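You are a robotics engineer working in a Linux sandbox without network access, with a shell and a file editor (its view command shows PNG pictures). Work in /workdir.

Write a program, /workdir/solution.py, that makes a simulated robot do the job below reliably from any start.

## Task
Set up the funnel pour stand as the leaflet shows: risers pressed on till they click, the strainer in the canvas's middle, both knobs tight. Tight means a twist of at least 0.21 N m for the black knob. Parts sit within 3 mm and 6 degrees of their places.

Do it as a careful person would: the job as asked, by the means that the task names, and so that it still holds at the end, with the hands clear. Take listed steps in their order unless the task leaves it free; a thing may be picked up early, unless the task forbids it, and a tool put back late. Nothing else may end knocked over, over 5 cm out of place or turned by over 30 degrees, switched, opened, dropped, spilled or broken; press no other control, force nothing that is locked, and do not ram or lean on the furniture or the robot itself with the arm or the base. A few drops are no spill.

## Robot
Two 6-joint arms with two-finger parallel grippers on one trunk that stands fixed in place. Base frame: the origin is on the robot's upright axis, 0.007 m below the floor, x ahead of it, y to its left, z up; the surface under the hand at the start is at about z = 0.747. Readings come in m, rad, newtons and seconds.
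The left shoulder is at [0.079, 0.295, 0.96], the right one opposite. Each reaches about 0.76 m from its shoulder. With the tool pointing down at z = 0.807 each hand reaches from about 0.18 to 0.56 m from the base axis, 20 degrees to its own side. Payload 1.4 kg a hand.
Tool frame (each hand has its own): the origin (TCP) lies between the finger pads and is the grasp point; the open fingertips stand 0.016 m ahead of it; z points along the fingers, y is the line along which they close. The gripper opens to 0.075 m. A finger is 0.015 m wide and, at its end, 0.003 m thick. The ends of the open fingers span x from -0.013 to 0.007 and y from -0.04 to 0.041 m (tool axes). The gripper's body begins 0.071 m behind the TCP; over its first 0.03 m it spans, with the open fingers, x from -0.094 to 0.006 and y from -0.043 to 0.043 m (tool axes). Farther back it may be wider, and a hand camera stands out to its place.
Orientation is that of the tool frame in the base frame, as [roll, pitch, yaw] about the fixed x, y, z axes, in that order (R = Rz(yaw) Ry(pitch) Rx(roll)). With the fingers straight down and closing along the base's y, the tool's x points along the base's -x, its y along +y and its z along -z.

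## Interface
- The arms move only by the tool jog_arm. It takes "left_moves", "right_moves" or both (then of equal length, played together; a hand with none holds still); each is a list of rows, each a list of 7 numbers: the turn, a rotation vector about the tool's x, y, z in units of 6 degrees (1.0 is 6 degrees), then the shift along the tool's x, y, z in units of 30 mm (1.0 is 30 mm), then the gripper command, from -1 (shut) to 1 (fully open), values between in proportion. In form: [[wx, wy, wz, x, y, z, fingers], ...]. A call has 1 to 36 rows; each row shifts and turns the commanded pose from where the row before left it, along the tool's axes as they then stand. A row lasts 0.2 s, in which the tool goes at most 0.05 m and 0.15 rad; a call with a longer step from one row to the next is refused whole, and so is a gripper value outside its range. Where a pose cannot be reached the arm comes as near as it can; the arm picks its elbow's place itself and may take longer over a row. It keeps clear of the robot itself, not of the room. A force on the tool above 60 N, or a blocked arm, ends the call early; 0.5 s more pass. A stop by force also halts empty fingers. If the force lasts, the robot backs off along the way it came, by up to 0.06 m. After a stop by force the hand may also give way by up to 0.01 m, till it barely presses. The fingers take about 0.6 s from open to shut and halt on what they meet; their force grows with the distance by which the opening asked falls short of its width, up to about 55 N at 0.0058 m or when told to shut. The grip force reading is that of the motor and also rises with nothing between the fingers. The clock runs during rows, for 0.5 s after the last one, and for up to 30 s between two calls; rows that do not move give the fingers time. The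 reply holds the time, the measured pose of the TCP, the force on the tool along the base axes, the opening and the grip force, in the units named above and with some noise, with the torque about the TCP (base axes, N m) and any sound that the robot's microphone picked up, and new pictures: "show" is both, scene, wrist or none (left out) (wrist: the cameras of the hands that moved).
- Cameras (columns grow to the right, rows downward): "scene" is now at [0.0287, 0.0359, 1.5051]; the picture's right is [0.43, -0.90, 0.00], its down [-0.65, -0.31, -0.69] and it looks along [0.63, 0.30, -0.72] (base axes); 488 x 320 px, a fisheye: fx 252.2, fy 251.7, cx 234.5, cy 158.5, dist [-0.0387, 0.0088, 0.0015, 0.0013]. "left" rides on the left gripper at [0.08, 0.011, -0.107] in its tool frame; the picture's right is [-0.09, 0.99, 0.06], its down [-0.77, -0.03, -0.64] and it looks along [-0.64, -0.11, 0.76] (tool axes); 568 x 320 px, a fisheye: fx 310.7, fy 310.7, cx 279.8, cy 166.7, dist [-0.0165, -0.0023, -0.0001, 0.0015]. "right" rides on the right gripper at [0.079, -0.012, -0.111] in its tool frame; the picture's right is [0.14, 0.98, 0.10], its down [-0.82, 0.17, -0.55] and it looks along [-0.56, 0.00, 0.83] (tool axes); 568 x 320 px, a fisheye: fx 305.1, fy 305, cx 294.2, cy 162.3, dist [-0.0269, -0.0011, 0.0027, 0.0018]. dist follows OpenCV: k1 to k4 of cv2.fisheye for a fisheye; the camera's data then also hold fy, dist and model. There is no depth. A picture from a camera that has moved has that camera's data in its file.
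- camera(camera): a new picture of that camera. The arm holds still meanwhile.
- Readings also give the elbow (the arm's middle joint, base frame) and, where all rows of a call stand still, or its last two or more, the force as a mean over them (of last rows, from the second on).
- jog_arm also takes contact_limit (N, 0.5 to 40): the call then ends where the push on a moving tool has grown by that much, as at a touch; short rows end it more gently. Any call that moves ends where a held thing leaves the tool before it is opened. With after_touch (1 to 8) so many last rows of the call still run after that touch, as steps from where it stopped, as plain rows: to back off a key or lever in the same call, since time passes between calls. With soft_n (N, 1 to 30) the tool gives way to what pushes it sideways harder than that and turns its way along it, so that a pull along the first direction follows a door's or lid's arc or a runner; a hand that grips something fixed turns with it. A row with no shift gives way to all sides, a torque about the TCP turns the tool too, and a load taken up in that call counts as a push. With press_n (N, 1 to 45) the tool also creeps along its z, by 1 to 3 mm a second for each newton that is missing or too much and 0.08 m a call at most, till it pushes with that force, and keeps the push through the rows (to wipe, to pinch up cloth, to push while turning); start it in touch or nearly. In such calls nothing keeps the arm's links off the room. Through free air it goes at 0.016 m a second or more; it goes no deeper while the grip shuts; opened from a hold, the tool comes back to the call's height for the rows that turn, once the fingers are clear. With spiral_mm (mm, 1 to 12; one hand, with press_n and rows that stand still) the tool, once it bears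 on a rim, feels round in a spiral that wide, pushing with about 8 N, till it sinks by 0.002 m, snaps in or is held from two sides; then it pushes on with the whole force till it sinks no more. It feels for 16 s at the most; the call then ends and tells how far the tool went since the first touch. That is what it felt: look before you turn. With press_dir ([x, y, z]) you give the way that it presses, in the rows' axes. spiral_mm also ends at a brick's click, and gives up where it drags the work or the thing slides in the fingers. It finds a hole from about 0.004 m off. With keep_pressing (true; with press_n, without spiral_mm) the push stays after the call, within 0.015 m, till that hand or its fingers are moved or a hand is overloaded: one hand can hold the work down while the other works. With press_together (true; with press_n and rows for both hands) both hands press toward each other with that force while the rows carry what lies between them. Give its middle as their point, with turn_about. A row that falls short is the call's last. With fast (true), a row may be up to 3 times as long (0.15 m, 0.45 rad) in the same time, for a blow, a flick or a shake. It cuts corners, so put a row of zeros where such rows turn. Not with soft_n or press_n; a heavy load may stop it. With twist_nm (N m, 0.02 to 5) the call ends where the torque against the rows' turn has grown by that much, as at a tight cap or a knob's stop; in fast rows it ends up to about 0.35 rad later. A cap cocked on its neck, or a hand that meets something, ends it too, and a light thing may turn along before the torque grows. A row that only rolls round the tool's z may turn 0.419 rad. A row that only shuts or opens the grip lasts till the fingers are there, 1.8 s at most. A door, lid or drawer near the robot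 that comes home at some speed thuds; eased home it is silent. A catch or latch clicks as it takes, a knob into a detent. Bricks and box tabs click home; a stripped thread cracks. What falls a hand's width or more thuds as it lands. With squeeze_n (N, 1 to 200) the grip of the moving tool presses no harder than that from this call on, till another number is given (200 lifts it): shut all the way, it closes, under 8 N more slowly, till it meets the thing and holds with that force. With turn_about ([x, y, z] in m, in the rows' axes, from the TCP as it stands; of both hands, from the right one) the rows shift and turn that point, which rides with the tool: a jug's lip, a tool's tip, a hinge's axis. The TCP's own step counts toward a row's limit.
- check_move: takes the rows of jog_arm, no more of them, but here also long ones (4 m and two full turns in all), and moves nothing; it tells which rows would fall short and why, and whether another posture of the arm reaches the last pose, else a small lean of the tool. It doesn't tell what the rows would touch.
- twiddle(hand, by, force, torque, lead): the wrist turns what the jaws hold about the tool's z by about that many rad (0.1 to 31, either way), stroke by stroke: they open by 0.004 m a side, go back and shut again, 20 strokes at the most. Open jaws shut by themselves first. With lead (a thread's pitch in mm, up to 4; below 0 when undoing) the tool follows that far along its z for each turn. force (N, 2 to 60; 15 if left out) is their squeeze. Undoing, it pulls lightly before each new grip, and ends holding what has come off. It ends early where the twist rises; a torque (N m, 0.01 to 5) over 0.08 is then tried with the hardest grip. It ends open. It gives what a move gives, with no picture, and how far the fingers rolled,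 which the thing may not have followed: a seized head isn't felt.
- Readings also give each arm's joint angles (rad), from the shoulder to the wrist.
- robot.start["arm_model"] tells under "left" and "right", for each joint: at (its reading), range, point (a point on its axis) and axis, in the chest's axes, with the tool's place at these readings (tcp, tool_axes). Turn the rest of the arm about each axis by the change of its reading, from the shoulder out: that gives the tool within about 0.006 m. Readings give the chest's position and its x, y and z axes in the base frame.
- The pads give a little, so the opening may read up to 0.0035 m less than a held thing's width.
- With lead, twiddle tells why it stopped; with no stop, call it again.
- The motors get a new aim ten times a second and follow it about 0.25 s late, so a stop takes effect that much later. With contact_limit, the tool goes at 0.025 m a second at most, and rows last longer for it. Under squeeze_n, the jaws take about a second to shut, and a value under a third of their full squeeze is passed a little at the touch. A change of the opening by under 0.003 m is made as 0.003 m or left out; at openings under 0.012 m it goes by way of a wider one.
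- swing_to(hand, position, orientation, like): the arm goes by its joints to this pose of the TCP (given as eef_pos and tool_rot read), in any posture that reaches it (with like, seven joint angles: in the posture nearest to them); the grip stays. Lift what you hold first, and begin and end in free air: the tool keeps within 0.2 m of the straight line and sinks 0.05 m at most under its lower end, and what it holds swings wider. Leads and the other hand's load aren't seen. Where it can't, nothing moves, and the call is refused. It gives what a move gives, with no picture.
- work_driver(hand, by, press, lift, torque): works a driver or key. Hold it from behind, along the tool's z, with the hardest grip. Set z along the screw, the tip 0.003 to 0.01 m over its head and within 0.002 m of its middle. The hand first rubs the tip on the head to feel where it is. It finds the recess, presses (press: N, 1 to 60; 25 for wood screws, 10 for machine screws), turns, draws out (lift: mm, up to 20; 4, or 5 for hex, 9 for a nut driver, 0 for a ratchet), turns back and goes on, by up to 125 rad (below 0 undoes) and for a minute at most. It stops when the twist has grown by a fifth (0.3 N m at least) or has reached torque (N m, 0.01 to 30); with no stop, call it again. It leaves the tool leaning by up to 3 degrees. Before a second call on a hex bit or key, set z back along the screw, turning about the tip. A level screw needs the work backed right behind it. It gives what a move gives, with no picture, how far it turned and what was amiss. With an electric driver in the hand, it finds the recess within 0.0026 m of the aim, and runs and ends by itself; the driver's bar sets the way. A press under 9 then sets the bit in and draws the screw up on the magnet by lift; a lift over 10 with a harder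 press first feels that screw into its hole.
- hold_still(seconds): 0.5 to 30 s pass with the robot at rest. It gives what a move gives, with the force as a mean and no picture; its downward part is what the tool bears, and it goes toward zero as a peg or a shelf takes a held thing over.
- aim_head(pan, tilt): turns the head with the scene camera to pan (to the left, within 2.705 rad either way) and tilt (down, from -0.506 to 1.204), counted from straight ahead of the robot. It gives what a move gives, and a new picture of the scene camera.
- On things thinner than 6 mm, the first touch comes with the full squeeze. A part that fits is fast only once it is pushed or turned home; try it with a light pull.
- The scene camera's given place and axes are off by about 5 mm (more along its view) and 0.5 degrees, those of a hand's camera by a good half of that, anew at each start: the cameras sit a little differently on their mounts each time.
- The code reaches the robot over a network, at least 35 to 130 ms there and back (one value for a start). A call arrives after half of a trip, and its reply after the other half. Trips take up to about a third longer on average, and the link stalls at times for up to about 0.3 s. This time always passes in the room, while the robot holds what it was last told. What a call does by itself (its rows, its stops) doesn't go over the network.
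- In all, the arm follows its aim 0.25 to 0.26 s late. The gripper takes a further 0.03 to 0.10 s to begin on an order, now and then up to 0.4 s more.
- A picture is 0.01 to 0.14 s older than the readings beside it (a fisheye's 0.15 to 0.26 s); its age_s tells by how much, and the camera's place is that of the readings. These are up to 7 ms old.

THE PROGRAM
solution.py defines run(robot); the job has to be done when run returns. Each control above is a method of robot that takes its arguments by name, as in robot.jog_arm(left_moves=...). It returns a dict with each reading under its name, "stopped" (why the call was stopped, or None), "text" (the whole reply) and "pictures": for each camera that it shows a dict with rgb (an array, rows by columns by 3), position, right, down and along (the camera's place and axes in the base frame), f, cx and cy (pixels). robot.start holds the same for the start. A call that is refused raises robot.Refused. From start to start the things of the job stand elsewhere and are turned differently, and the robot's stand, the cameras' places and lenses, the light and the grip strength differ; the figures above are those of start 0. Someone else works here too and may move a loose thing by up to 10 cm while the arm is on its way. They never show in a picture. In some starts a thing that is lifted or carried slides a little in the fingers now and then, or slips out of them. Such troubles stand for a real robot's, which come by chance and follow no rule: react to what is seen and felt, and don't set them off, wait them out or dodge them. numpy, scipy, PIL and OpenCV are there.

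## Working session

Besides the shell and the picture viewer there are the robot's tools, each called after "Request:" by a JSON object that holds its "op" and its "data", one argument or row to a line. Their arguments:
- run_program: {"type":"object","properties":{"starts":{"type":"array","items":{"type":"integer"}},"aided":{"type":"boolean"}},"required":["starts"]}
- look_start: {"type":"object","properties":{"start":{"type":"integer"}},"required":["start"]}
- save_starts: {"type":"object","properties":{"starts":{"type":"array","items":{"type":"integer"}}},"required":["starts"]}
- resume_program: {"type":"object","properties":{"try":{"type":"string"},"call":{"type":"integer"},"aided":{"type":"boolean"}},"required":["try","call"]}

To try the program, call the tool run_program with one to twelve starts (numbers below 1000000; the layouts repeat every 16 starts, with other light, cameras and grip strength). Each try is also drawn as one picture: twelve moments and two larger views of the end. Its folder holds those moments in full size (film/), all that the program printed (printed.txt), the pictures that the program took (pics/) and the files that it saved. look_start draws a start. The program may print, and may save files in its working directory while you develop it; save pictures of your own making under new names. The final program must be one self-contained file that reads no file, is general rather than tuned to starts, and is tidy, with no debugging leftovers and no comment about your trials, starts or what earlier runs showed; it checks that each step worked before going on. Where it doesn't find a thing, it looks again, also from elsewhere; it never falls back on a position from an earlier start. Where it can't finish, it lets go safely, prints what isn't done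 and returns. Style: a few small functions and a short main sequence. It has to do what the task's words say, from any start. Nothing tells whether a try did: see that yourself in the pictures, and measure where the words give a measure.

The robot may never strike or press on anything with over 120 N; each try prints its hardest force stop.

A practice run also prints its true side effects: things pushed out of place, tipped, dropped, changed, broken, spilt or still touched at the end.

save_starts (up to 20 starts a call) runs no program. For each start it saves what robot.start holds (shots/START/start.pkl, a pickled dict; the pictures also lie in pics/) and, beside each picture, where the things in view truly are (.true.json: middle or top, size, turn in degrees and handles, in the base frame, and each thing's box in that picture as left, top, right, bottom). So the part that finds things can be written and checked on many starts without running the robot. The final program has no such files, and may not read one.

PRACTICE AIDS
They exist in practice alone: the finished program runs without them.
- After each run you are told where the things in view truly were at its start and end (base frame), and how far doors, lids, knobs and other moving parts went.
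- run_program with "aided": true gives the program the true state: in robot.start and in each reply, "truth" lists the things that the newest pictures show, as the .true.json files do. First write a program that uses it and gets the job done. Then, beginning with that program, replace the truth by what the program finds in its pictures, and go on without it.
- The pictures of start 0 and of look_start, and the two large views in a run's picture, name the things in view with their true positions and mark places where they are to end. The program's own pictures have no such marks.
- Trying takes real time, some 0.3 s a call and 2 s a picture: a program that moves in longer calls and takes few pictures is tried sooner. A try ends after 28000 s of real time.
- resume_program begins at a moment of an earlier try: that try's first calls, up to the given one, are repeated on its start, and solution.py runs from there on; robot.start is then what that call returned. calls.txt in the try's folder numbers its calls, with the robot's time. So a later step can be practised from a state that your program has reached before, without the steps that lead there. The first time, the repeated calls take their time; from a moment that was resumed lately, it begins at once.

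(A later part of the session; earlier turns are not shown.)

```bash
cd /workdir && cat src/d_arm.py src/e_bench.py
```

```text
# ---------------------------------------------------------------- the arms

OPEN = 0.075
FRICTION = np.array([6.5, 6, 7, 9, 11, 11]) / 1000  # rad by which a joint's command leads before it moves
LOAD_FRICTION, DROOP = np.array([(0, 46, 32, 60, 60, 0), (0, 10, 27, 0, 0, 0)]) / 1000  # the same, per metre of gravity's lever
PLAY = np.array([3.5, 2.1, 0.6, 1.4, 2.5, 1.5]) / 1000  # rad by which a motor leads its link
STIFFNESS = np.array([80, 80, 80, 10, 10, 10])  # N m per rad of lead
FINENESS = np.array([10, 10, 10, 1, 1, 1])  # of the tool's readings, against those of the joints
NEAR = np.array([0.8 * MM, 0.8 * MM, 2.2 * MM, 0.025, 0.025, 0.012])  # how far off the tool counts as there
RAISE = np.array([0, -0.1, 0, 0.1, 0, 0])
OUTLOOKS = np.array([spin(Z, heading * DEG) @ spin(X, lean * DEG) @ spin(Y, tilt * DEG) @ DOWN
                     for heading in range(0, 360, 15) for tilt in range(-30, 46, 15) for lean in range(-60, 61, 20)])


class Trouble(Exception):
    """A step didn't work; the part's job starts over from a fresh look."""


class Arm:
    """One arm. Joint angles q are as its motors read them; tool poses are where the tool truly is."""

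    def __init__(self, robot, name, bench):
        self.robot, self.name, self.bench = robot, name, bench
        self.side = 1 if name == "right" else -1
        self.error, self.q, self.clicked = np.zeros(9), np.zeros(6), False
        self.note(robot.start)
        self.aim, self.opening, self.held, self.hold = self.motors, OPEN, None, None
        self.parked = joint_angles(self.side, shift(0.16, -0.54 * self.side, 1.0) @ spin(Z, -1.1 * self.side) @ DOWN)
        self.mount = self.given_mount = inv(self.reading) @ View(robot.start["pictures"][name]).pose

    def note(self, reply):
        self.reply, self.width = reply, reply[self.name + "_gripper_width"]
        self.clicked |= "snap" in reply["text"]
        roll, pitch, yaw = reply[self.name + "_tool_rot"]
        self.reading = shift(reply[self.name + "_eef_pos"]) @ spin(Z, yaw) @ spin(Y, pitch) @ spin(X, roll)
        coarse = np.delete(reply[self.name + "_joint angles"], 2)
        slope = self.levers(coarse, (0, 0, 0)) * FINENESS
        self.motors = coarse + np.linalg.solve(slope @ slope.T + np.eye(6), slope @ (gap(links(self.side, coarse)[2], self.reading) * FINENESS))
        self.q = self.q.clip(self.motors - PLAY, self.motors + PLAY)

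    def frames(self, q):
        return [shift(self.error[6:]) @ link for link in links(self.side, q + self.error[:6])]

    def joints(self, tool):
        return joint_angles(self.side, shift(-self.error[6:]) @ tool) - self.error[:6]

    @property
    def tool(self):
        return self.frames(self.q)[2]

    def levers(self, q, point=(-0.044, 0, -0.12)):
        """How a point in the tool's frame (by default the hand's middle) shifts and turns with each joint."""
        *moved, still = links(self.side, q + 1e-5 * np.eye(7, 6))[2] @ shift(point)
        return np.array([gap(still, pose) for pose in moved]) / 1e-5

    def drag(self, q):
        """The leads that the joints need against friction and against gravity."""
        lever = self.levers(q)[:, 2]
        load = self.held.kind.weight * self.levers(q, apply(self.hold, self.held.kind.shape.centre))[:, 2] if self.held else 0
        return FRICTION + LOAD_FRICTION * abs(lever), DROOP * lever + load / STIFFNESS

    def room(self, q, opening, reach, ignore=None, load=np.zeros((0, 4))):
        """The clearance, up to reach, and the radius of each of the arm's balls at joint angles q."""
        forearm, wrist, tool = self.frames(q)
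        half = np.multiply.outer(opening, shift(Y / 2) - np.eye(4))
        groups = ((tool, HAND_BALLS), (tool + tool @ half, FINGER_BALLS), (tool - tool @ half, FINGER_BALLS * [1, -1, 1, 1]),
                  (wrist, WRIST_BALLS), (forearm, FOREARM_BALLS), (tool, load))
        centres = np.concatenate([apply(pose, balls[:, :3]) for pose, balls in groups], axis=1)
        radii = np.concatenate([balls[:, 3] for _, balls in groups])
        return np.minimum(self.bench.distance(centres, radii + reach, ignore), centres[..., 2] - self.bench.table) - radii, radii

    def effort(self, tools, opening, ignore=None):
        """A cost for each tool pose; infinite where it is out of reach or in something's way."""
        q = self.joints(tools)
        cost = strain(q)
        fine = np.isfinite(cost)
        if fine.any():
            room, radii = self.room(q[fine], np.broadcast_to(opening, cost.shape)[fine], 0.02, ignore)
            tight = np.maximum(1 - room / np.minimum(2 * MM + 1.2 * radii, 0.02), 0)
            cost[fine] += np.where(tight.max(axis=1) < 0.96, 4 * tight.max(axis=1) ** 3 + 0.5 * (tight ** 2).sum(axis=1), np.inf)
        return cost

    def jog(self, aims, **options):
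        """Sends the commanded pose through these joint angles, one row each."""
        poses = links(self.side, np.array([self.aim, *aims]))[2]
        rows = [np.r_[rotvec(step) / (6 * DEG), step[:3, 3] / 0.03, 2 * self.opening / OPEN - 1].tolist()
                for step in inv(poses[:-1]) @ poses[1:]]
        self.aim = aims[-1]
        for first in range(0, len(rows), 36):
            self.note(self.robot.jog_arm(**{self.name + "_moves": rows[first:first + 36]}, show="none", **options))
            if self.reply["stopped"]:
                why = self.reply["stopped"]
                self.relax()
                raise Trouble(why)
        if "out of reach" in self.reply["text"]:
            self.relax()
        return self.reply

    def relax(self):
        """Puts the commanded pose where the tool is."""
        self.aim = self.motors
        self.note(self.robot.swing_to(hand=self.name, position=self.reading[:3, 3].tolist(), like=np.insert(self.q, 2, 0).tolist(),
                                      orientation=Rotation.from_matrix(self.reading[:3, :3]).as_euler("xyz").tolist()))

    def follow(self, path, pace=0.035, **options):
        """Moves through joint angles, at pace metres a row, with each joint's command leading by its friction and load."""
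        aims, here = [self.aim], self.q
        friction, sag = self.drag(here)
        lead = (self.aim - here - sag).clip(-friction - 0.035, friction + 0.035) / friction
        for goal in path:
            sense = np.sign(goal - here) * (abs(goal - here) > 0.0012)
            lead += sense * np.maximum(1 - sense * lead, 0) * np.where(sense * lead > 0.5, 0.4, 1)
            lead[2] *= 1 if sense[2] else 0.5
            for q in np.linspace(here, goal, 2 + int(abs(goal - here).max() / 0.05)):
                friction, sag = self.drag(q)
                aims.append(q + lead * friction + sag)
            here = goal
        aims, self.q = np.array(aims), [self.q, *path][-2]
        poses = links(self.side, aims)[2]
        steps = np.array([gap(a, b) for a, b in zip(poses, poses[1:])])
        along = np.r_[0, np.cumsum(np.maximum(norm(steps[:, :3], axis=1) / pace, norm(steps[:, 3:], axis=1) / min(0.13, 10 * pace)) + 1e-9)]
        marks = along[-1] - np.r_[np.arange(1.0, along[-1])[::-1], 0.4, 0.1, 0, 0]
        return self.jog(np.column_stack([np.interp(marks, along, joint) for joint in aims.T]), **options)

    def move(self, tool, pace=0.02, **options):
        """Moves the tool in a straight line."""
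        step = gap(self.tool, tool)
        parts = np.linspace(0, 1, 2 + int(norm(step[:3]) / 0.03 + norm(step[3:]) / 0.2))[1:]
        return self.follow([self.joints(nudged(self.tool, step * part)) for part in parts], pace, **options)

    def travel(self, goal):
        """Goes to joint angles by a low way that keeps well clear of everything."""
        load = np.zeros((0, 4))
        if self.held:
            points = self.held.kind.shape.points
            load = np.insert(apply(self.hold, points[::1 + len(points) // 60]), 3, 2 * MM, axis=1)
        least, best = np.inf, None
        for up, down in sorted(itertools.product((0, 1, 2, 3, 5, 7), repeat=2), key=sum):
            if 0.02 * (up + down) < least:
                vias = [(q + k * RAISE).clip(JOINT_LOW + 0.04, JOINT_HIGH - 0.04) for q, k in ((self.q, up), (goal, down)) if k]
                path = [self.q, *vias, goal]
                q = np.vstack([np.linspace(a, b, 2 + int(abs(b - a).max() / 0.03))[1:] for a, b in zip(path, path[1:])])
                room = self.room(q, max(self.width, self.opening), 0.05, self.held, load)[0].min(axis=1)
                cost = 0.02 * (up + down) + np.exp(-room[:-1] / 0.007).sum()
                least, best = min((least, best), (cost, path[1:]), key=lambda way: way[0])
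                ROOM[id(best)] = ROOM.get(id(best), (up, down, room.min()))
        if least > 1.5: log("TIGHT", least, ROOM[id(best)])
        ROOM.clear()
        self.follow(best)
        self.relax()

    def trim(self, tool, near=NEAR):
        """A small move. The big joints go in jerks, so the wrist stands in for them where it can. Tells whether the tool was there already."""
        point = apply(self.hold, self.held.kind.foot) if self.held else 0.01 * Z
        miss, slope = gap(self.tool @ shift(point), tool @ shift(point)) / near, self.levers(self.q, point) / near
        if abs(miss).max() < 1:
            return True
        for used in (0, 0, 0), (0, 1, 0), (0, 1, 1), (1, 0, 0), (1, 1, 0):
            weighted = slope * np.r_[used, 1, 1, 1][:, None] * [3, 3, 1, 1, 1, 1]
            step = np.linalg.lstsq(weighted.T, miss * [3, 3, 1, 1, 1, 1], rcond=1e-4)[0]
            if abs(miss - step @ slope).max() < 0.9 and abs(step).max() < 0.08:
                self.follow([self.q + step], 0.02)
                break
        else:
            used = (1, 1, 1)
            self.move(tool)
        log("    trim", used, miss * near * 1000, gap(self.tool @ shift(point), tool @ shift(point))[:3] * 1000, (self.aim - self.q - self.drag(self.q)[1]) / self.drag(self.q)[0])
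        return False

    def settle(self, tool, near=NEAR):
        return any(self.trim(tool, near) for _ in range(9))

    def touch(self, tool, below):
        """Lowers the tool toward a pose, and so far below it, till it bears on something. Returns its height over the pose."""
        heights = [np.inf] * 3
        for _ in range(40):
            heights.append(self.tool[2, 3] - tool[2, 3])
            friction, sag = self.drag(self.q)
            load = (self.aim - self.q - sag - 1.7 * friction)[1]
            if heights[-1] < -below or load > (-0.002 if heights[-4] - heights[-1] < 1.5 * MM else 0.01):
                break
            self.trim(shift((heights[-1] - 4 * MM) * Z) @ tool, NEAR * [1, 1, 0.5, 2, 2, 2])
        return heights[-1]

    def push(self, base, force):
        """Pushes the held part with a force, from joint angles base."""
        aim = base + self.levers(base, self.hold[:3, 3])[:, :3] @ force / STIFFNESS
        return self.jog([*np.linspace(self.aim, aim, 2 + int(abs(aim - self.aim).max() / 0.03))[1:], aim])

    def grip(self, opening, squeeze=200):
        self.opening = min(opening, OPEN)
        self.jog([self.aim], squeeze_n=squeeze)

    def look(self):
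        """A picture from the hand's camera; it also tells how a held part sits in the fingers."""
        view = View(self.robot.camera(camera=self.name)["pictures"][self.name])
        if self.held and self.held.kind is not CANVAS:
            kind, view.pose, view.blockers = self.held.kind, self.mount, hand_blockers(np.eye(4), self.width)
            hold, score = track(view, kind.shape, self.hold, kind.play, 20)
            for swivel in kind.swivels:
                slid, other, _ = fit([view], kind.shape, shift(0.01 * Z) @ spin(Y, swivel) @ shift(-0.01 * Z) @ self.hold, kind.play, widths=(4, 2, 1.3))
                hold, score = max((hold, score), (slid, other - 0.03 - 0.45 * abs(swivel)), key=lambda found: found[1])
            if score < 0.5:
                slid, other = track(view, kind.shape, self.hold, kind.play, 20, (0, 0, 0.007, 0, 0.15, 0))
                hold = slid if other > score + 0.1 else hold
            log("hold", score, gap(self.hold, hold) * 1000)
            self.hold, self.held.pose = hold, self.tool @ hold
        view.pose, view.blockers = self.tool @ self.mount, hand_blockers(self.tool, self.width)
        return view

    def outlooks(self, point, distance, slant=0.0):
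        """Joint angles from which the camera sees a point beyond the fingertips, with a cost for each."""
        sight = unit(0.03 * Z - self.mount[:3, 3])
        tools = np.concatenate([shift(point) @ OUTLOOKS @ shift(-self.mount[:3, 3] - far * distance * sight) for far in (1, 1.3, 1.7)])
        q = self.joints(tools)
        cost = np.repeat([0, 0.8, 2], len(OUTLOOKS)) + (2 + 16 * slant) * (np.arccos(-tools[:, 2, :3] @ sight) - slant) ** 2 + 0.15 * abs(q - self.q).max(axis=1)
        best = np.argsort(cost + strain(q))[:300]
        cost = cost[best] + self.effort(shift(-0.02 * Z) @ tools[best], OPEN) / 2 + strain(q[best]) / 2
        order = np.argsort(cost)[:np.isfinite(cost).sum()]
        return q[best][order], cost[order]


# ---------------------------------------------------------------- the bench

FOUND, SURE = 0.32, 0.45  # the lowest scores that count as a sighting, and as a sure one
FLOORS = {PAN: PAN_FLOOR * MM, CANVAS: 17 * MM}


class Thing:
    def __init__(self, name, kind, colour):
        self.name, self.kind, self.colour = name, kind, colour
        self.pose = self.origin = None
        self.seen = self.placed = self.perched = self.badly_held = False

    @property
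    def centre(self):
        return apply(self.pose, self.kind.shape.centre)


class Bench:
    """The table, what is on it and the two arms that work there."""

    def __init__(self, robot):
        self.robot, self.table, self.top, self.head_error = robot, 0.74, None, np.eye(4)
        self.things = [Thing(*entry) for entry in KIT]
        self.pan, = self.named("drip pan")
        self.setbacks = 0
        self.arms = [Arm(robot, name, self) for name in ("right", "left")]

    @property
    def holder(self):
        return next((arm for arm in self.arms if arm.held), None)

    def named(self, name):
        return [thing for thing in self.things if thing.name == name]

    def obstacles(self, *ignored):
        return [(t.kind.body, t.pose) for t in self.things if t not in ignored and t.pose is not None]

    def cover(self, *ignored):
        return self.obstacles(*ignored, *self.named("support"))

    def distance(self, points, reach, ignore=None):
        """How far points lie from the nearest thing, up to reach."""
        room = np.full(points.shape[:-1], reach)
        x, y, z = np.ascontiguousarray(np.moveaxis(points, -1, 0))
        for shape, pose in [(TRUNK, UPRIGHT), *self.obstacles(ignore)]:
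            centre, half = apply(pose, shape.centre), abs(pose[:3, :3]) @ shape.half
            near = (abs(x - centre[0]) - half[0] < room) & (abs(y - centre[1]) - half[1] < room) & (z - centre[2] - half[2] < room)
            room[near] = np.minimum(room[near], shape.distance(apply(inv(pose), points[near])))
        return room

    def move(self, thing, pose):
        """Notes a thing's new pose; the pan and what is placed on it go together."""
        if thing.placed:
            step = pose @ inv(thing.pose)
            for other in self.things:
                other.pose = step @ other.pose if other.placed else other.pose
        thing.pose = pose

    def level(self, point):
        """The height of what lies under a point: the table, the pan's floor or the canvas on its risers."""
        floors = [t.pose[2, 3] + FLOORS[t.kind] for t in self.things if t.placed and t.kind in FLOORS
                  and (abs(apply(inv(t.pose), point)[:2]) < t.kind.shape.half[:2]).all()]
        return max(floors, default=self.table)

    def search(self, view, thing, middle, span):
        view.others = self.cover(thing)
        level = self.table if max(span) > 0.15 else self.level(middle)
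        score, pose = search(view, thing, np.r_[middle[:2], level], span)
        if pose is not None:
            pose = stud_first(view, thing, pose)
            pose[2, 3] += max(level - thing.kind.shape.bottom(pose), 0)
        return score, pose

    def use(self, arm):
        """Gets every other arm out of the way."""
        for other in self.arms:
            if other is not arm and abs(other.q - other.parked).max() > 0.2:
                other.travel(other.parked)
        return arm

    def look_down(self, y):
        """The head's picture of the table around a line straight ahead, y to the left."""
        view = View(self.robot.aim_head(pan=1.8 * y, tilt=1.0)["pictures"]["scene"])
        view.pose, view.blockers = self.head_error @ view.pose, [(TRUNK, shift(-0.012 * X))]
        for arm in self.arms:
            view.blockers += hand_blockers(arm.tool, arm.width) + list(zip(LINKS, arm.frames(arm.q)))
        return view

    def look_at(self, point, distance, choice=0):
        """A hand's picture of a point; each choice looks from another side."""
        options = [(cost + 2 * (abs(arm.q - arm.parked).max() < 0.2), arm, q)
                   for arm in self.arms for q, cost in zip(*arm.outlooks(point, distance, (0.4, 0.55, 0.1)[choice]))]
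        if not options:
            raise Trouble("no hand can look there")
        for _ in range(choice + 1):
            _, arm, q = min(options, key=lambda option: option[0])
            options = [option for option in options if option[1] is not arm or norm(option[2] - q) > 1.0] or options
        arm.opening = arm.opening if arm.held else OPEN
        self.use(arm).travel(q)
        return arm.look()


def survey(bench, things):
    """Finds things with the head's camera."""
    bench.use(None)
    views = {y: bench.look_down(y) for y in (0.25, -0.25)}
    for thing in things:
        x, depth = (0.78, 0.15) if thing.kind is LEAFLET else (0.49, 0.32)
        found = [(*bench.search(view, thing, (x, y), (depth, 0.32)), view) for y, view in views.items()]
        score, pose, view = max(found, key=lambda entry: entry[0])
        if thing is bench.pan:
            stripe = np.linspace((-0.05, -0.093, 0.018), (0.05, -0.093, 0.018), 9)
            pose = max(pose, pose @ spin(Z, np.pi), key=lambda p: tint(view.sample(view.rgb, view.project(apply(p, stripe))))[:, 0].mean())
        bench.move(thing, pose)
        log("survey", thing.name, score, thing.centre, thing.pose[:3, 2])
    return views


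def review(bench, view, thing):
    """Brings the poses of a thing's loose neighbours up to date."""
    for other in bench.things:
        if other.colour and other.pose is not None and not other.placed and other is not thing:
            if other.kind.body.distance(apply(inv(other.pose), thing.centre[None]))[0] < 0.1 + thing.kind.shape.radius / 2:
                if other.kind is LEAFLET:
                    view.others = bench.cover(other)
                    pose, score = track(view, LEAFLET.shape, other.pose, RESTING[:5] + [0.02], 20, (0.015, 0.015, 0, 0, 0, 0))
                elif view.shows(other.centre[None]).all():
                    score, pose = bench.search(view, other, other.centre, [0.06 if other.kind is FUNNEL else 0.025] * 2)
                else:
                    continue
                log("  review", other.name, score, pose is not None and (apply(pose, other.kind.shape.centre) - other.centre) * 1000)
                if score > FOUND + 0.05:
                    other.pose, other.seen = pose, True


def hunt(bench, thing):
    """Looks the table over with the hands' cameras, and takes what is most like the thing."""
    last = bench.pan.centre if thing.pose is None else thing.centre
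    spots = [bench.pan.centre + (x, y, 0) for x in (-0.17, 0.07) for y in (-0.42, -0.22, 0, 0.28)]
    best = 0.0
    for spot in sorted(spots, key=lambda spot: norm(spot - last)):
        score, pose = bench.search(bench.look_at(spot, 0.32), thing, spot, (0.17, 0.17))
        log("hunt", thing.name, spot, score, pose is not None and pose[:3, 3])
        if score > best:
            best, thing.pose = max((best, thing.pose), (score - 0.05 * (norm(pose[:3, 3] - last) > 0.15), pose), key=lambda found: found[0])
        if best > SURE:
            break


def locate(bench, thing, rounds=3):
    """Finds a loose thing from close by; where it is gone, looks for it all over. Tells whether it is found."""
    for attempt in range(rounds):
        if attempt or thing.pose is None:
            hunt(bench, thing)
        for choice in range(3):
            before = thing.centre
            view = bench.look_at(before, 0.2 + 0.6 * thing.kind.shape.radius, choice)
            review(bench, view, thing)
            score, pose = bench.search(view, thing, before, (0.025, 0.025))
            if score < SURE:
                score, pose = max((score, pose), bench.search(view, thing, before, (0.12, 0.12)), key=lambda found: found[0])
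            log("locate", thing.name, score, pose is not None and ((apply(pose, thing.kind.shape.centre) - before) * 1000, pose[:3, 2]))
            if score > FOUND:
                thing.pose = pose
                if norm(thing.centre - before) < 0.035 and (score > SURE - 0.03 * choice or attempt):
                    return True
            elif choice:
                break
    thing.pose = None
    return False


def sight_pan(bench, view):
    guess, slack = bench.pan.pose, [0.02] * 3 + [0.1] * 3
    rough = max((fit([view], PAN.shape, move @ guess, slack, widths=(8, 5, 2.5, 1.3))
                 for move in slide(view, PAN.shape, guess, 44, 3)), key=lambda found: found[1])
    return fit([view], PAN_DETAIL, rough[0], slack, widths=(3, 2, 1.3))


def calibrate(bench):
    """Finds each arm's joint errors, its camera's seat and the pan's pose from pictures of the pan."""
    first, sightings = bench.pan.pose, []
    spread = np.r_[0.008, 0.008, 0.008, 0.01, np.tile([0.015, 0.015, 0.012, 0.05, 0.03, 0.06, 0.007, 0.007, 0.007], 2)]

    def misfit(x):
        values = x * spread
        bench.pan.pose = nudged(first, np.r_[values[:3], 0, 0, values[3]])
        bench.arms[0].error, bench.arms[1].error = values[4:13], values[13:]
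        return np.concatenate([x] + [weight @ gap(arm.frames(q)[2] @ arm.mount @ seen, bench.pan.pose) for arm, q, seen, weight in sightings])

    x = np.zeros(len(spread))
    for arm in bench.arms:
        choices, cost = bench.use(arm).outlooks(bench.pan.centre, 0.29)
        apart, views = np.full(len(choices), 2.0), []
        while len(views) < 8 and sum(s[0] is arm for s in sightings) < 5:
            goal = choices[np.argmax(apart - 0.3 * cost)]
            apart = np.minimum(apart, norm(choices - goal, axis=1))
            arm.travel(goal)
            view = arm.look()
            pose, score, info = sight_pan(bench, view)
            if score > 0.45:
                noise = 4 * inv(info + np.eye(6)) + np.diag([0.8 * MM] * 3 + [0.3 * DEG] * 3) ** 2
                sightings.append((arm, arm.q, inv(view.pose) @ pose, np.linalg.cholesky(inv(noise)).T))
            log("sight", arm.name, score, gap(pose, bench.pan.pose) * 1000)
            view.pose, view.blockers = arm.given_mount, []
            views.append(view)
            seat = fit(views, finger_outline(OPEN), np.eye(4), [0.003] * 3 + [0.004] * 3, widths=(12, 8, 5, 2.5, 1.3))[0]
            arm.mount = inv(seat) @ arm.given_mount
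            x = least_squares(misfit, x).x
            misfit(x)
            bench.table = bench.pan.pose[2, 3]
        if sum(s[0] is arm for s in sightings) < 3:
            return False
    log("calibrated", x, misfit(x)[len(x):].std(), bench.pan.pose[:3, 3])
    return True


def take_stock(bench):
    """Finds everything, and ties arms and cameras to the pan, which has to lie still meanwhile."""
    for _ in range(4):
        for thing in bench.things:
            thing.pose = None
        survey(bench, bench.things)
        seen = bench.pan.pose
        if calibrate(bench):
            known = bench.pan.pose
            survey(bench, [bench.pan])
            if norm(gap(seen, bench.pan.pose)[:2]) < 0.012:
                break
    else:
        raise Trouble("the hands' cameras don't find the drip pan")
    bench.head_error = shift(gap(seen, known)[:3])
    for thing in bench.things:
        thing.pose = bench.head_error @ thing.pose
        thing.pose[2, 3] = bench.table + min(thing.kind.rests, key=lambda rest: abs(rest[2, 2] - thing.pose[2, 2]))[2, 3]
    bench.pan.pose, bench.pan.seen, bench.pan.placed = known, True, True
    for thing in bench.things:
        if not thing.seen and thing.kind.grips is not None:
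            locate(bench, thing, 2)
    for name, kind in ("canvas", REST), ("bridge", TRESTLE):
        part, = bench.named(name)
        if part.pose is None:
            raise Trouble("the %s isn't to be found" % name)
        bench.things.append(Thing("support", kind, None))
        bench.things[-1].pose = part.pose @ inv(part.kind.rests[0])
    sides = ConvexHull([t.centre[:2] for t in bench.things if t.pose is not None]).equations
    spots = np.mgrid[0.2:0.7:0.02, -0.6:0.6:0.02, 1:2].reshape(3, -1).T
    spots = spots[(spots @ sides.T).max(axis=1) < 0] * [1, 1, bench.table]
    bench.top = spots[BRIDGE.shape.distance(apply(inv(part.pose), spots)) > 0.045, :2]
```

```bash
cd /workdir && cat src/f_plan.py src/g_hands.py
```

```text
# ---------------------------------------------------------------- choosing how to hold and pass a part

BACK, LIFT = 0.04, 0.04
PASS_COST = 6.0
STROKE = np.pi / 4  # by which a hand must be able to go round a knob
PINCHES = np.concatenate([spin(Z, heading * DEG) @ grips([(0, 0, 4)], np.arange(-60, 61, 2.5), depth)
                          for heading in range(0, 360, 10) for depth in (11, 15)])


def handholds(arm, thing, poses, turns, grips, upright=2.0, swing=0.0):
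    """For each pose of a thing and each grip: the lowest cost over the thing's turns, and that tool pose."""
    tools = poses[:, None, None] @ turns[:, None] @ grips
    cost = upright * (1 + tools[..., 2, 2]) + 8 * tools[..., 2, 1] ** 2 + 40 * (1 - turns[:, None, 2, 2])
    cost[(tools[..., 2, 2] > 0.01) | (tools[..., 2, :] @ [-0.04, 0, -0.08, 1] < arm.bench.table + 0.03)] = np.inf
    opening = np.broadcast_to(np.minimum(thing.kind.width(grips) + thing.kind.spare, OPEN), cost.shape)
    swung = [poses[:, None, None] @ (turns @ spin(Z, -part * swing))[:, None] @ grips for part in (0.5, 1.1) if swing]
    for moved in tools, tools @ shift(-BACK * Z), shift(LIFT * Z) @ tools, *swung:
        fine = np.isfinite(cost)
        cost[fine] += arm.effort(moved[fine], opening[fine], thing) * (1 if moved is tools else 0.4)
    best = cost.argmin(axis=1)
    return cost.min(axis=1), np.take_along_axis(tools, best[:, None, :, None, None], axis=1)[:, 0]


def blindness(kind, grips):
    """A cost for grips with which the hand's camera doesn't look down on the upright part's foot."""
    x, _, z = (apply(inv(grips), kind.foot[None])[:, 0] - [0.08, 0, -0.11]).T
    beyond = np.maximum(abs(np.arctan2(-x, z) - 35 * DEG) - 15 * DEG, 0)
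    beyond = np.maximum(beyond, (np.arccos(grips[:, 2, :3] @ [0.57, 0, -0.82]) - 42 * DEG) / 2)
    return np.where(beyond < 12 * DEG, 50 * beyond ** 2, np.inf)


def awkwardness(bench, thing):
    if thing.pose is None:
        return np.inf
    return min(handholds(arm, thing, thing.pose[None], thing.kind.spins, thing.kind.grips)[0].min() for arm in bench.arms)


def pinches(bench, thing):
    """The handiest of all fingertip grips on a thing, for when no proper grip reaches it."""
    tips = inv(thing.pose) @ shift(thing.centre) @ PINCHES
    tips = tips[thing.kind.width(tips) < 0.06]
    cost = np.minimum(*(handholds(arm, thing, thing.pose[None], UPRIGHT[None], tips)[0][0] for arm in bench.arms))
    return tips[np.argsort(cost)[:5]]


def free_spots(bench, thing):
    """Resting poses for a thing on clear parts of the table, well apart."""
    shape, spots = thing.kind.shape, np.insert(bench.top, 2, bench.table + 0.01, axis=1)
    worth = bench.distance(spots, shape.radius + 0.05, thing) - 0.1 * abs(spots[:, 0] - 0.4) - 0.03 * abs(spots[:, 1])
    ways = [spin(Z, yaw * DEG) @ rest for rest in thing.kind.steady for yaw in range(0, 30 if rest is UPRIGHT else 360, 30)]
    poses = []
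    for _ in range(12):
        spot = spots[worth.argmax()] - 0.01 * Z
        worth[norm(spots - spot, axis=1) < 0.07] = -np.inf
        poses += [shift(spot) @ way for way in ways]
    poses = np.reshape(poses, (-1, 4, 4))
    return poses[bench.distance(apply(poses, shape.points[::5]), 0.02, thing).min(axis=1) > 0.016]


def plan(bench, thing, goal):
    """The first leg of the easiest way to the goal: arm, grip, the tool's pose for it, the thing's next pose and whether that is the goal."""
    def both(poses, turns, **options):
        return [np.stack(x, axis=1) for x in zip(*(handholds(arm, thing, poses, turns, grips, **options) for arm in bench.arms))]

    kind, holder = thing.kind, bench.holder
    extra = [inv(holder.hold)] if holder else pinches(bench, thing) if thing.badly_held else []
    grips = np.array([*kind.grips, *extra])
    (take,), (grasps,) = both(thing.pose[None], kind.spins)
    take += bench.setbacks * np.random.default_rng(bench.setbacks).random(take.shape)  # a retry takes another grip
    if holder:
        take[:], take[bench.arms.index(holder), -1] = np.inf, 0
    put, tools = both(goal[None], kind.spins, upright=60.0 if kind is RISER else 2.0, swing=STROKE * (kind is KNOB))
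    put += blindness(kind, grips)
    if thing.badly_held:
        put[..., len(kind.grips):] = np.inf
    spots = free_spots(bench, thing)
    if (take + put).min() > take.min() + put.min() + PASS_COST and len(spots):
        retake, (drop, drop_tools) = both(spots, kind.spins)[0], both(spots, kind.drops)
        retake[..., len(kind.grips):] = np.inf
        tools = np.concatenate([tools, drop_tools])
        for _ in range(3):
            onward = (retake + put.min(axis=0)).min(axis=(1, 2), keepdims=True)
            put = np.concatenate([put[:1], drop + onward + PASS_COST])
    spot, arm, grip = np.unravel_index((take + put).argmin(), put.shape)
    log("plan", thing.name, "take", take.min(axis=1), "put", put[0].min(axis=1), "total", (take + put).min(), "spot", spot, "arm", arm, "grip", grip,
        take[arm, grip], grasps[arm, grip][:3, 2], tools[spot, arm, grip][:3, 2], tools[spot, arm, grip][:3, 3])
    if not np.isfinite((take + put).min()):
        raise Trouble("no hand can bring the %s to its place" % thing.name)
    return bench.arms[arm], grips[grip], grasps[arm, grip], tools[spot, arm, grip] @ inv(grips[grip]), spot == 0


# ---------------------------------------------------------------- taking, carrying and letting go

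STANDING = [0.01, 0.01, 0.004, 0.008, 0.008, 0.03]  # how far the stand may differ from where it was last seen


def refit(arm, thing, reach):
    view = arm.look()
    view.others = arm.bench.cover(thing)
    pose, score = track(view, thing.kind.shape, thing.pose, RESTING, reach)
    log("refit", thing.name, score, gap(thing.pose, pose) * 1000)
    if score < FOUND:
        raise Trouble("the %s isn't where it was seen" % thing.name)
    thing.pose = stud_first(view, thing, pose)
    if thing.pose is not pose:
        raise Trouble("the post lies the other way round")
    return view


def feel_table(arm, thing, approach, view):
    """Touches the table beside a thing, and moves the thing's pose along the line of sight onto that level."""
    shape = thing.kind.shape
    arm.touch(thing.pose @ approach, 0.02)
    rise = finger_outline(arm.opening).bottom(arm.tool) - shape.bottom(thing.pose)
    log("table", rise * 1000, (finger_outline(arm.opening).bottom(arm.tool) - arm.bench.table) * 1000)
    sight = view.pose[:3, 3] - thing.centre
    thing.pose = fit([view], shape, shift(rise * sight / sight[2]) @ thing.pose, np.multiply(RESTING, [1, 1, 0.1, 0.5, 0.5, 1]))[0]


def pick(arm, thing, grip, grasp):
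    """Closes in on a thing by sight, grips it and lifts it."""
    kind, bottom = thing.kind, thing.kind.shape.bottom(thing.pose)
    thing.pose, thing.perched = nearest(thing.pose @ kind.turns, grasp @ inv(grip)), False
    approach, arm.opening = inv(thing.pose) @ grasp, min(kind.width(grip) + kind.spare, OPEN)
    arm.bench.use(arm).travel(arm.joints(grasp @ shift(-BACK * Z)))
    for reach, steps in (40, (0.034, 0.028)), (12, (0.018, 0.01)):
        view = refit(arm, thing, reach)
        for back in steps:
            arm.move(thing.pose @ approach @ shift(-back * Z))
    if finger_outline(arm.opening).bottom(grasp) - 7 * MM < bottom < arm.bench.table + 0.01 and grasp[2, 0] > -0.65:
        feel_table(arm, thing, approach, view)
    arm.settle(thing.pose @ approach)
    miss = gap(UPRIGHT, inv(arm.tool) @ thing.pose @ approach)
    log("at grasp", miss * 1000)
    arm.grip(0, kind.squeeze)
    log("gripped", kind.width(grip), arm.width)
    if not -0.007 < arm.width - kind.width(grip) < kind.spare - 0.009:
        raise Trouble("the fingers missed the %s" % thing.name)
    arm.held, arm.hold = thing, nudged(UPRIGHT, miss * [1, 0, 1, 0, 1, 0]) @ inv(grip)
    thing.origin = arm.tool @ arm.hold
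    arm.move(shift(LIFT * Z) @ thing.pose @ approach)


def let_go(arm):
    """Takes the load off the arm, opens a little and draws back."""
    arm.push(arm.q, 0 * Z)
    thing, arm.held = arm.held, None
    thing.pose = arm.tool @ arm.hold
    arm.grip(arm.width + 0.014)
    arm.move(arm.tool @ shift(-BACK * Z))


def set_down(arm, pose):
    arm.travel(arm.joints(shift(LIFT * Z) @ pose @ inv(arm.hold)))
    arm.look()
    arm.move(shift(0.012 * Z) @ pose @ inv(arm.hold))
    arm.touch(pose @ inv(arm.hold), 0.02)
    let_go(arm)


def sight_stand(bench, view, wide=False, felt=None):
    """Finds the pan, with all that is placed on it, anew in a picture; its height may be known by touch."""
    parts, last = [t for t in bench.things if t.placed], bench.pan.pose
    view.others = bench.cover(*parts)
    shape = joined([(t.kind.detail, inv(last) @ t.pose) for t in parts])
    level = shift(*last[:2, 3], felt or bench.table) @ spin(Z, np.arctan2(last[1, 0], last[0, 0]))
    slack = np.multiply(STANDING, [1, 1, 0.05 if felt else 1, 1, 1, 1])
    pose, score = max(track(view, shape, level, slack, 10, (0.014 * wide, 0.014 * wide, 0, 0, 0, 0)),
                      fit([view], shape, last, slack, level)[:2], key=lambda found: found[1])
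    log("anchor", score, gap(level, pose) * 1000, felt and (felt - last[2, 3]) * 1000)
    if score < FOUND:
        raise Trouble("the stand isn't where it was seen")
    bench.move(bench.pan, pose)


def sight_canvas(arm):
    """The hand's camera sees a held canvas only edge on, so the head tells how it sits, by comparing it with the pan."""
    bench, canvas = arm.bench, arm.held
    view, canvas.pose = bench.look_down(canvas.centre[1]), arm.tool @ arm.hold
    view.others = bench.cover(bench.pan)
    seen, first = track(view, PAN.shape, bench.pan.pose, [0.02, 0.02, 0.002, 0.003, 0.003, 0.03], 8)
    view.pose, view.others = inv(arm.tool) @ bench.pan.pose @ inv(seen) @ view.pose, []
    view.blockers = [(shape, inv(arm.tool) @ pose) for shape, pose in view.blockers]
    hold, score = track(view, CANVAS.shape, arm.hold, [0.01, 0.0002, 0.01, 0.002, 0.1, 0.002], 8)
    log("head", first, gap(bench.pan.pose, seen) * 1000, score, gap(arm.hold, hold) * 1000)
    LOG[-1].update(pose=arm.tool @ view.pose, tool=arm.tool, width=arm.width, things=[(t.name, t.pose) for t in bench.things], tag=None); LOG[-1]['k']['camera'] = 'scene'
    arm.hold, canvas.pose = hold, arm.tool @ hold


def over(arm, seat, height=0.0):
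    """The tool's pose that has the held part at a height over a seat on the stand."""
    return arm.bench.pan.pose @ shift(height * Z) @ seat @ inv(arm.hold)


def off_seat(arm, seat):
    foot = shift(arm.held.kind.foot)
    return gap(seat @ foot, inv(arm.bench.pan.pose) @ arm.tool @ arm.hold @ foot)


def line_up(arm, seat, height):
    """Brings the held part to a height over its seat, steering by sight."""
    arm.travel(arm.joints(over(arm, seat, height + 0.015)))
    for attempt in range(5):
        sight_stand(arm.bench, arm.look(), attempt == 0)
        if arm.held.kind is CANVAS:
            sight_canvas(arm)
        miss = off_seat(arm, seat)
        log("line", miss * 1000, rel(arm.held))
        if attempt and norm(miss[:2]) < 0.002 + attempt * MM and miss[2] < height + 0.008:
            return
        arm.settle(over(arm, seat, height), NEAR * [1.5, 1.5, 2, 0.7, 0.7, 1])
    raise Trouble("the %s doesn't get over its place" % arm.held.name)


def tap(arm, seat, offset=(0, 0, 0)):
    """Lowers the held part toward its seat. Returns the height at which it bears."""
    arm.touch(shift(offset) @ over(arm, seat), 5 * MM)
    log("felt", np.multiply(offset, 1000), off_seat(arm, seat) * 1000, rel(arm.held))
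    return off_seat(arm, seat)[2]


def aim_anew(arm, seat, rim):
    """The held part bears on a rim of known height. That settles the depth, which a picture leaves open."""
    bench, height = arm.bench, off_seat(arm, seat)[2]
    arm.move(over(arm, seat, height + 6 * MM))
    if abs(height - rim) < 6 * MM:
        sight_stand(bench, arm.look(), felt=bench.pan.pose[2, 3] + height - rim + 0.7 * MM)
    log("anew", rel(arm.held))


def is_seated(bench, thing, seat):
    """Looks whether a part that was let go sits in its place; if it sits close by, notes where."""
    seat = nearest(seat @ thing.kind.turns, inv(bench.pan.pose) @ thing.pose)
    shape, thing.pose, thing.placed = thing.kind.shape, bench.pan.pose @ seat, False
    for choice in range(2):
        view = bench.look_at(thing.centre, 0.18 + 0.7 * shape.radius, choice)
        sight_stand(bench, view, True)
        view.others, place = bench.cover(thing), bench.pan.pose @ seat
        exact = fit([view], shape, place, [0.4 * MM] * 3 + [0.003] * 3, widths=(2, 1.3))[1]
        pose, score = track(view, shape, place, [0.01, 0.01, 0.002, 0.02, 0.02, 0.1], 20)
        worst = norm(apply(pose, shape.corners) - apply(place, shape.corners), axis=1).max()
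        log("check", thing.name, exact, score, worst * 1000, gap(place, pose) * 1000, rel(thing))
        if score > FOUND and (norm(gap(place, pose)[:2]) > 1.8 * MM if thing.kind is STRAINER else worst > 6 * MM and score > exact + 0.1):
            thing.pose, thing.perched = pose, True
            return False
        if score > FOUND:
            return True
    return False
```

```bash
cd /workdir && cat src/h_steps.py src/i_main.py; ls dev; cat dev/build.sh dev/par.sh
```

```text
# ---------------------------------------------------------------- the leaflet's steps

TAPS = MM * np.vstack([np.zeros((2, 3)), ring(1.7, 0, sides=6)[[0, 3, 5, 2, 4, 1]], ring(3.2, 0, sides=8)[np.arange(8) * 3 % 8]])
CANVAS_SEAT, STUD_TIP = 38.5 * MM, 6 * MM
NOTCH, TIGHT = np.pi / 16, 0.33  # a knob is turned notch by notch (rad) till its twist has grown by so much (N m)


def feel_in(arm, seat, rim):
    """Lowers the held part onto its seat; as long as it stays up on the rim, lifts it and tries again close by."""
    for count, offset in enumerate(TAPS):
        if count:
            aim_anew(arm, seat, rim)
        arm.settle(shift(offset) @ over(arm, seat, rim + 6 * MM), NEAR * [1, 1, 1.3, 1.5, 1.5, 1])
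        if tap(arm, seat, offset) < rim / 2:
            return
    raise Trouble("the %s doesn't go in" % arm.held.name)


def press_riser(arm, seat):
    arm.clicked = False
    line_up(arm, seat, 0.018)
    feel_in(arm, seat, 0.0097)
    base = arm.q
    for force in (6, 12, 20, 28, 36, 44):
        if not arm.clicked:
            arm.push(base, -force * Z)
            log("push", force, off_seat(arm, seat) * 1000)
    arm.push(base, 0 * Z)
    if not arm.clicked:
        raise Trouble("the riser doesn't click")


def lay_canvas(arm, seat):
    """The hand can't lie flat so low. The far side is hooked behind the risers' nubs; then, as the hand sinks, the canvas prises the fingers apart."""
    flat, dip = nearest(shift(CANVAS_SEAT * Z) @ CANVAS.turns, seat), angle(seat[:3, 2], Z)
    tilted = flat @ shift(0.055 * X) @ spin(Y, dip) @ shift(-0.052 * X)
    line_up(arm, tilted, 0.016)
    arm.settle(over(arm, tilted), 1.5 * NEAR)
    log("down", rel(arm.held))
    arm.grip(0, 5)
    depth = 0.075 + apply(inv(arm.hold), 0.016 * Z)[0]
    start, end = arm.tool, over(arm, flat @ shift(-0.004 * X) @ prised(depth, dip), -0.003)
    for part in (0.25, 0.5, 0.75, 1, 1):
        with suppress(Trouble):  # the swivel may be reported as a loss
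            arm.move(nudged(start, part * gap(start, end)), 0.005)
    log("hooked", depth, rel(arm.held), arm.width, gap(arm.tool, end)[:3] * 1000)


def stand_strainer(arm, seat):
    line_up(arm, seat, 0.009)
    tap(arm, seat)
    aim_anew(arm, seat, 0)
    for attempt in range(5):
        arm.settle(over(arm, seat, 4 * MM))
        arm.settle(over(arm, seat, 0.5 * MM), NEAR * [1, 1, 0.5, 1, 1, 2])
        log("set", off_seat(arm, seat) * 1000, rel(arm.held))
        if norm(off_seat(arm, seat)[:3] * [1, 1, 0.5]) < (1.1 + 0.2 * attempt) * MM:
            return


def stand_post(arm, seat):
    """The post goes in leaning, one corner first; drawn into the socket's corner, it is set upright."""
    def foot(lean, slide, height):
        tipped = shift((0.01 + slide) * corner) @ turn(lean * DEG * unit(np.cross(Z, corner))) @ shift(-0.01 * corner)
        return over(arm, seat @ tipped, height)

    for corner in sorted(box(1, 1, 0)[::2], key=lambda corner: -arm.hold[2, :3] @ corner):
        line_up(arm, seat, 0.036)
        arm.settle(foot(8, -3 * MM, 0.034), NEAR * 1.6)
        height = arm.touch(foot(8, -3 * MM, 0), -0.015)
        log("corner", corner, height * 1000, rel(arm.held))
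        for lean, slide, sink in (8, 0, 2), (8, 3, 3), (4, 3, 4), (0, 2, 6), (0, 0, 9):
            arm.move(foot(lean, slide * MM, height - sink * MM), 0.004)
        if tap(arm, seat) < 0.012:
            return
        arm.move(over(arm, seat, 0.045))
    raise Trouble("the post doesn't go in")


def lay_bridge(arm, seat):
    """The end that the camera sees goes on first. Held loosely, the other end is swung to and fro till it drops on its stud."""
    def swung(rise, swing=0, along=0):
        ends = spin(Z, swing / (2 * SPAN)) @ spin(Y, -rise / (2 * SPAN))
        return seat @ shift(BRIDGE.foot + along * MM * X) @ ends @ shift(-BRIDGE.foot)

    line_up(arm, swung(20), 0.024)
    feel_in(arm, swung(20), 0.016)
    arm.settle(over(arm, swung(12), 3 * MM), NEAR * [1, 1, 1, 0.6, 0.6, 0.4])
    arm.grip(0, 2)
    for swing, along in (0, 0), (6, 0), (-6, 0), (-6, 2), (6, 2), (6, -2), (-6, -2), (0, 0):
        arm.move(over(arm, swung(0, swing, along), 3 * MM), 0.003)
        log("swing", swing, off_seat(arm, seat) * 1000, rel(arm.held))


def takes_bridge_along(arm, seat):
    """Tries the held knob with a light pull: on its thread it lifts the bridge's end."""
    bench, low, (bridge,) = arm.bench, arm.tool, arm.bench.named("bridge")
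    view = arm.look()
    view.others = bench.cover(bridge)
    before = track(view, BRIDGE.shape, bridge.pose, [0.005, 0.005, 0.001, 0.008, 0.008, 0.03], 10)[0]
    arm.settle(shift(0.012 * Z) @ low, NEAR * [3, 3, 1.3, 2, 2, 3])
    view = arm.look()
    view.others, rise = bench.cover(bridge), arm.tool[2, 3] - low[2, 3]
    way = bench.pan.pose[:3, 0] * np.sign(seat[0, 3])
    lifted = nudged(before, rise * np.r_[Z / 2, np.cross(way, Z) / (2 * SPAN * MM)])
    stayed, came = (fit([view], BRIDGE.shape, pose, [0.5 * MM] * 3 + [0.003] * 3, widths=(2.5, 1.3))[1] for pose in (before, lifted))
    log("pull", rise * 1000, stayed, came, rel(arm.held), rel(bridge))
    return came > stayed or rise < 5 * MM


def screw_knob(arm, seat):
    """Starts the knob on its thread, then turns it down stroke by stroke till it is tight."""
    circle = seat @ spin(Z, -NOTCH * np.arange(48))
    cost = arm.effort(over(arm, circle), 0.055, arm.held) + strain(arm.joints(over(arm, circle, 0.03)))
    arc = circle[min((slice(first, first + count + 1) for first in range(0, 32, 2) for count in (4, 8, 12)),
                     key=lambda part: cost[part].max() - 4 * np.log(part.stop - part.start))]
    log("arc", len(arc), cost[:32:2])
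    for count, offset in enumerate(TAPS[1:]):
        if count % 4 == 0:
            line_up(arm, arc[0], STUD_TIP + 0.01)
            tap(arm, arc[0])
            aim_anew(arm, arc[0], STUD_TIP - 0.5 * MM)
        arm.settle(shift(offset) @ over(arm, arc[0], STUD_TIP + 5 * MM))
        height = tap(arm, arc[0], offset)
        arm.follow(arm.joints(shift(offset) @ over(arm, arc[1:], height - MM)))
        if takes_bridge_along(arm, seat):
            break
    else:
        raise Trouble("the knob doesn't catch its thread")
    arm.settle(over(arm, arc[-1], height), 2 * NEAR)
    twists = []
    while len(twists) * NOTCH < 16 * np.pi:
        level = height - min(1.25 * MM * len(twists) * NOTCH / (2 * np.pi), 5 * MM)
        arm.grip(0.055)
        arm.follow(arm.joints(over(arm, arc[::-1], level + 2 * MM)))
        arm.relax()
        arm.settle(over(arm, arc[0], level), NEAR * [2, 2, 0.8, 2, 2, 3])
        arm.grip(0, KNOB.squeeze)
        if arm.width < 0.025:
            raise Trouble("the knob has come off")
        for q in arm.joints(over(arm, arc[1:], level)):
            twists.append(arm.follow([q])[arm.name + "_moment"][2])
            if twists[-1] > np.median(twists) + TIGHT:
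                log("tight", len(twists), np.median(twists), twists[-6:], rel(arm.held))
                return
        log("  stroke", twists[1 - len(arc):], arm.width, rel(arm.held))
    raise Trouble("the knob doesn't get tight")


def hang_funnel(arm, seat):
    line_up(arm, seat, 0.034)
    feel_in(arm, seat, 0.0255)


# Each step: the part, its seats in the pan's frame (mm; the orange stripe is at -y) and how it goes on.
STEPS = [("riser", box(PEG, PEG, (PAN_FLOOR, PAN_FLOOR))[::2], press_riser),
         ("canvas", [(0, 0, 38.5)], lay_canvas),
         ("strainer", [(0, 0, 55.5)], stand_strainer),
         ("post", [(SPAN, 0, PAN_FLOOR), (-SPAN, 0, PAN_FLOOR)], stand_post),
         ("bridge", [(0, 0, 134.5)], lay_bridge),
         ("knob", [(SPAN, 0, 144.5), (-SPAN, 0, 144.5)], screw_knob),
         ("purple funnel", [(-56, 0, 119)], hang_funnel),
         ("white funnel", [(0, 0, 119)], hang_funnel),
         ("teal funnel", [(56, 0, 119)], hang_funnel)]


# ---------------------------------------------------------------- the job

def bring(bench, thing, seat):
    """Gets a thing into a hand that can take it to its seat. Returns that arm and the seat, turned to suit it."""
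    for _ in range(6):
        if not bench.holder:
            if not (thing.perched or locate(bench, thing)):
                raise Trouble("the %s isn't to be found" % thing.name)
            thing.badly_held = awkwardness(bench, thing) > 20
            arm, grip, grasp, _, _ = plan(bench, thing, bench.pan.pose @ seat)
            pick(arm, thing, grip, grasp)
        bench.holder.look()
        arm, _, _, pose, last = plan(bench, thing, bench.pan.pose @ seat)
        if last:
            snap(bench, "holding " + thing.name)
            return arm, inv(bench.pan.pose) @ pose
        set_down(arm, pose)
    raise Trouble("no good hold on the %s" % thing.name)


def recover(bench, put_back):
    """After a setback: gets the hands clear and finds the stand anew."""
    for arm in bench.arms:
        if abs(arm.q - arm.parked).max() > 0.2:
            arm.relax()
            if arm.held and (arm.opening or arm.width < 0.008):
                arm.held.pose, arm.held = arm.tool @ arm.hold, None
            if not (arm.held or arm.opening):
                arm.grip(arm.width + 0.014)
            arm.move(shift(0.03 * Z) @ arm.tool if arm.held else arm.tool @ shift(-BACK * Z))
    if bench.holder and put_back:
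        set_down(bench.holder, bench.holder.held.origin)
    known = bench.pan.pose
    survey(bench, [bench.pan])
    if norm(gap(known, bench.pan.pose)[:2]) < 0.012:
        bench.move(bench.pan, known)


def install(bench, name, seat, fasten):
    """Puts a part of that name on a seat, and starts over after each setback."""
    thing = None
    for bench.setbacks in range(8):
        try:
            if bench.setbacks and not thing.perched:
                recover(bench, bench.setbacks % 2 == 0 and thing.kind is not CANVAS)
            if not (bench.holder or thing and thing.perched):
                thing = min((t for t in bench.named(name) if not t.placed), key=lambda t: awkwardness(bench, t))
            arm, turned = bring(bench, thing, seat)
            fasten(arm, turned)
            let_go(arm)
            if thing.kind in (RISER, KNOB) or is_seated(bench, thing, seat):
                thing.pose, thing.placed = nearest(bench.pan.pose @ seat @ thing.kind.turns, thing.pose), True
                log("DONE", name, rel(thing))
                snap(bench, name)
                return
        except (Trouble, bench.robot.Refused) as trouble:
            log("SETBACK", name, trouble)
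    raise Trouble("the %s isn't in its place" % name)


def run(robot):
    bench = unsnap(robot) if robot.start["clock"] > 5 else Bench(robot)
    STATE["bench"] = bench
    try:
        if not bench.pan.placed:
            take_stock(bench)
            snap(bench, "calibrated")
        for name, places, fasten in STEPS:
            for place in sorted(np.multiply(places, MM), key=lambda place: -apply(bench.pan.pose, place)[0]):
                if not any(t.placed and norm(apply(bench.pan.pose, place) - t.pose[:3, 3]) < 0.01 for t in bench.named(name)):
                    install(bench, name, shift(place), fasten)
        print("The stand is set up.")
    except Trouble as trouble:
        print("Not finished:", trouble)
    bench.use(None)
L.sh
R.sh
S.py
a5.py
a6.py
armdata.pkl
armdata2.pkl
armdata2.py
armfit.py
armfit2.py
armfit3.py
base0.py
bl.py
build.sh
cal.pkl
caldata.py
calfit.py
check.py
clear.py
crops.py
data.py
det.py
det0.pkl
det1.pkl
det10.pkl
det11.pkl
det12.pkl
det13.pkl
det14.pkl
det15.pkl
det2.pkl
det3.pkl
det4.pkl
det5.pkl
det6.pkl
det7.pkl
det8.pkl
det9.pkl
dl.py
e1.py
e10.py
e11.py
e12.py
e13.py
e14.py
e15.py
e16.py
e17.py
e18.py
e19.py
e2.py
e3.py
e4.py
e5.py
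e6.py
e7.py
e8.py
e9.py
ed.py
er.py
fitfinger.py
fitpan.py
fitpan2.py
fitparts.py
full.py
hook.py
hyst.py
l3.py
late.py
leads.py
mont.py
moved.py
par.sh
plotsteps.py
rd.py
reach.py
scenes.pkl
selfc.py
selfc2.py
show.py
sim.py
sim1.py
simbase.py
stud.py
tail.py
tp.py
vz.py
why.py
#!/bin/bash
# build.sh eN [023/14:368 ...]
cd /workdir; cat src/[a-y]_*.py dev/hook.py dev/$1.py > solution.py; shift
python3 - "$@" >> solution.py <<'PY'
import sys,re
S=[]
for a in sys.argv[1:]:
    run,call=a.split(':');run='runs/'+run.replace('/','_start')
    clock=float(re.search(r'([\d.]+) #%s SNAP'%call,open(run+'/log.txt').read()).group(1))
    S.append((clock,int(call),open(f'{run}/snap{call}.pkl','rb').read()))
print('SNAPS =',S)
PY
python3 dev/check.py
#!/bin/bash
cd /workdir; export OMP_NUM_THREADS=1; f=$1; shift; echo $@ | xargs -n $(( ($# + 1) / 2 )) -P 2 python3 dev/$f.py 2>&1
```

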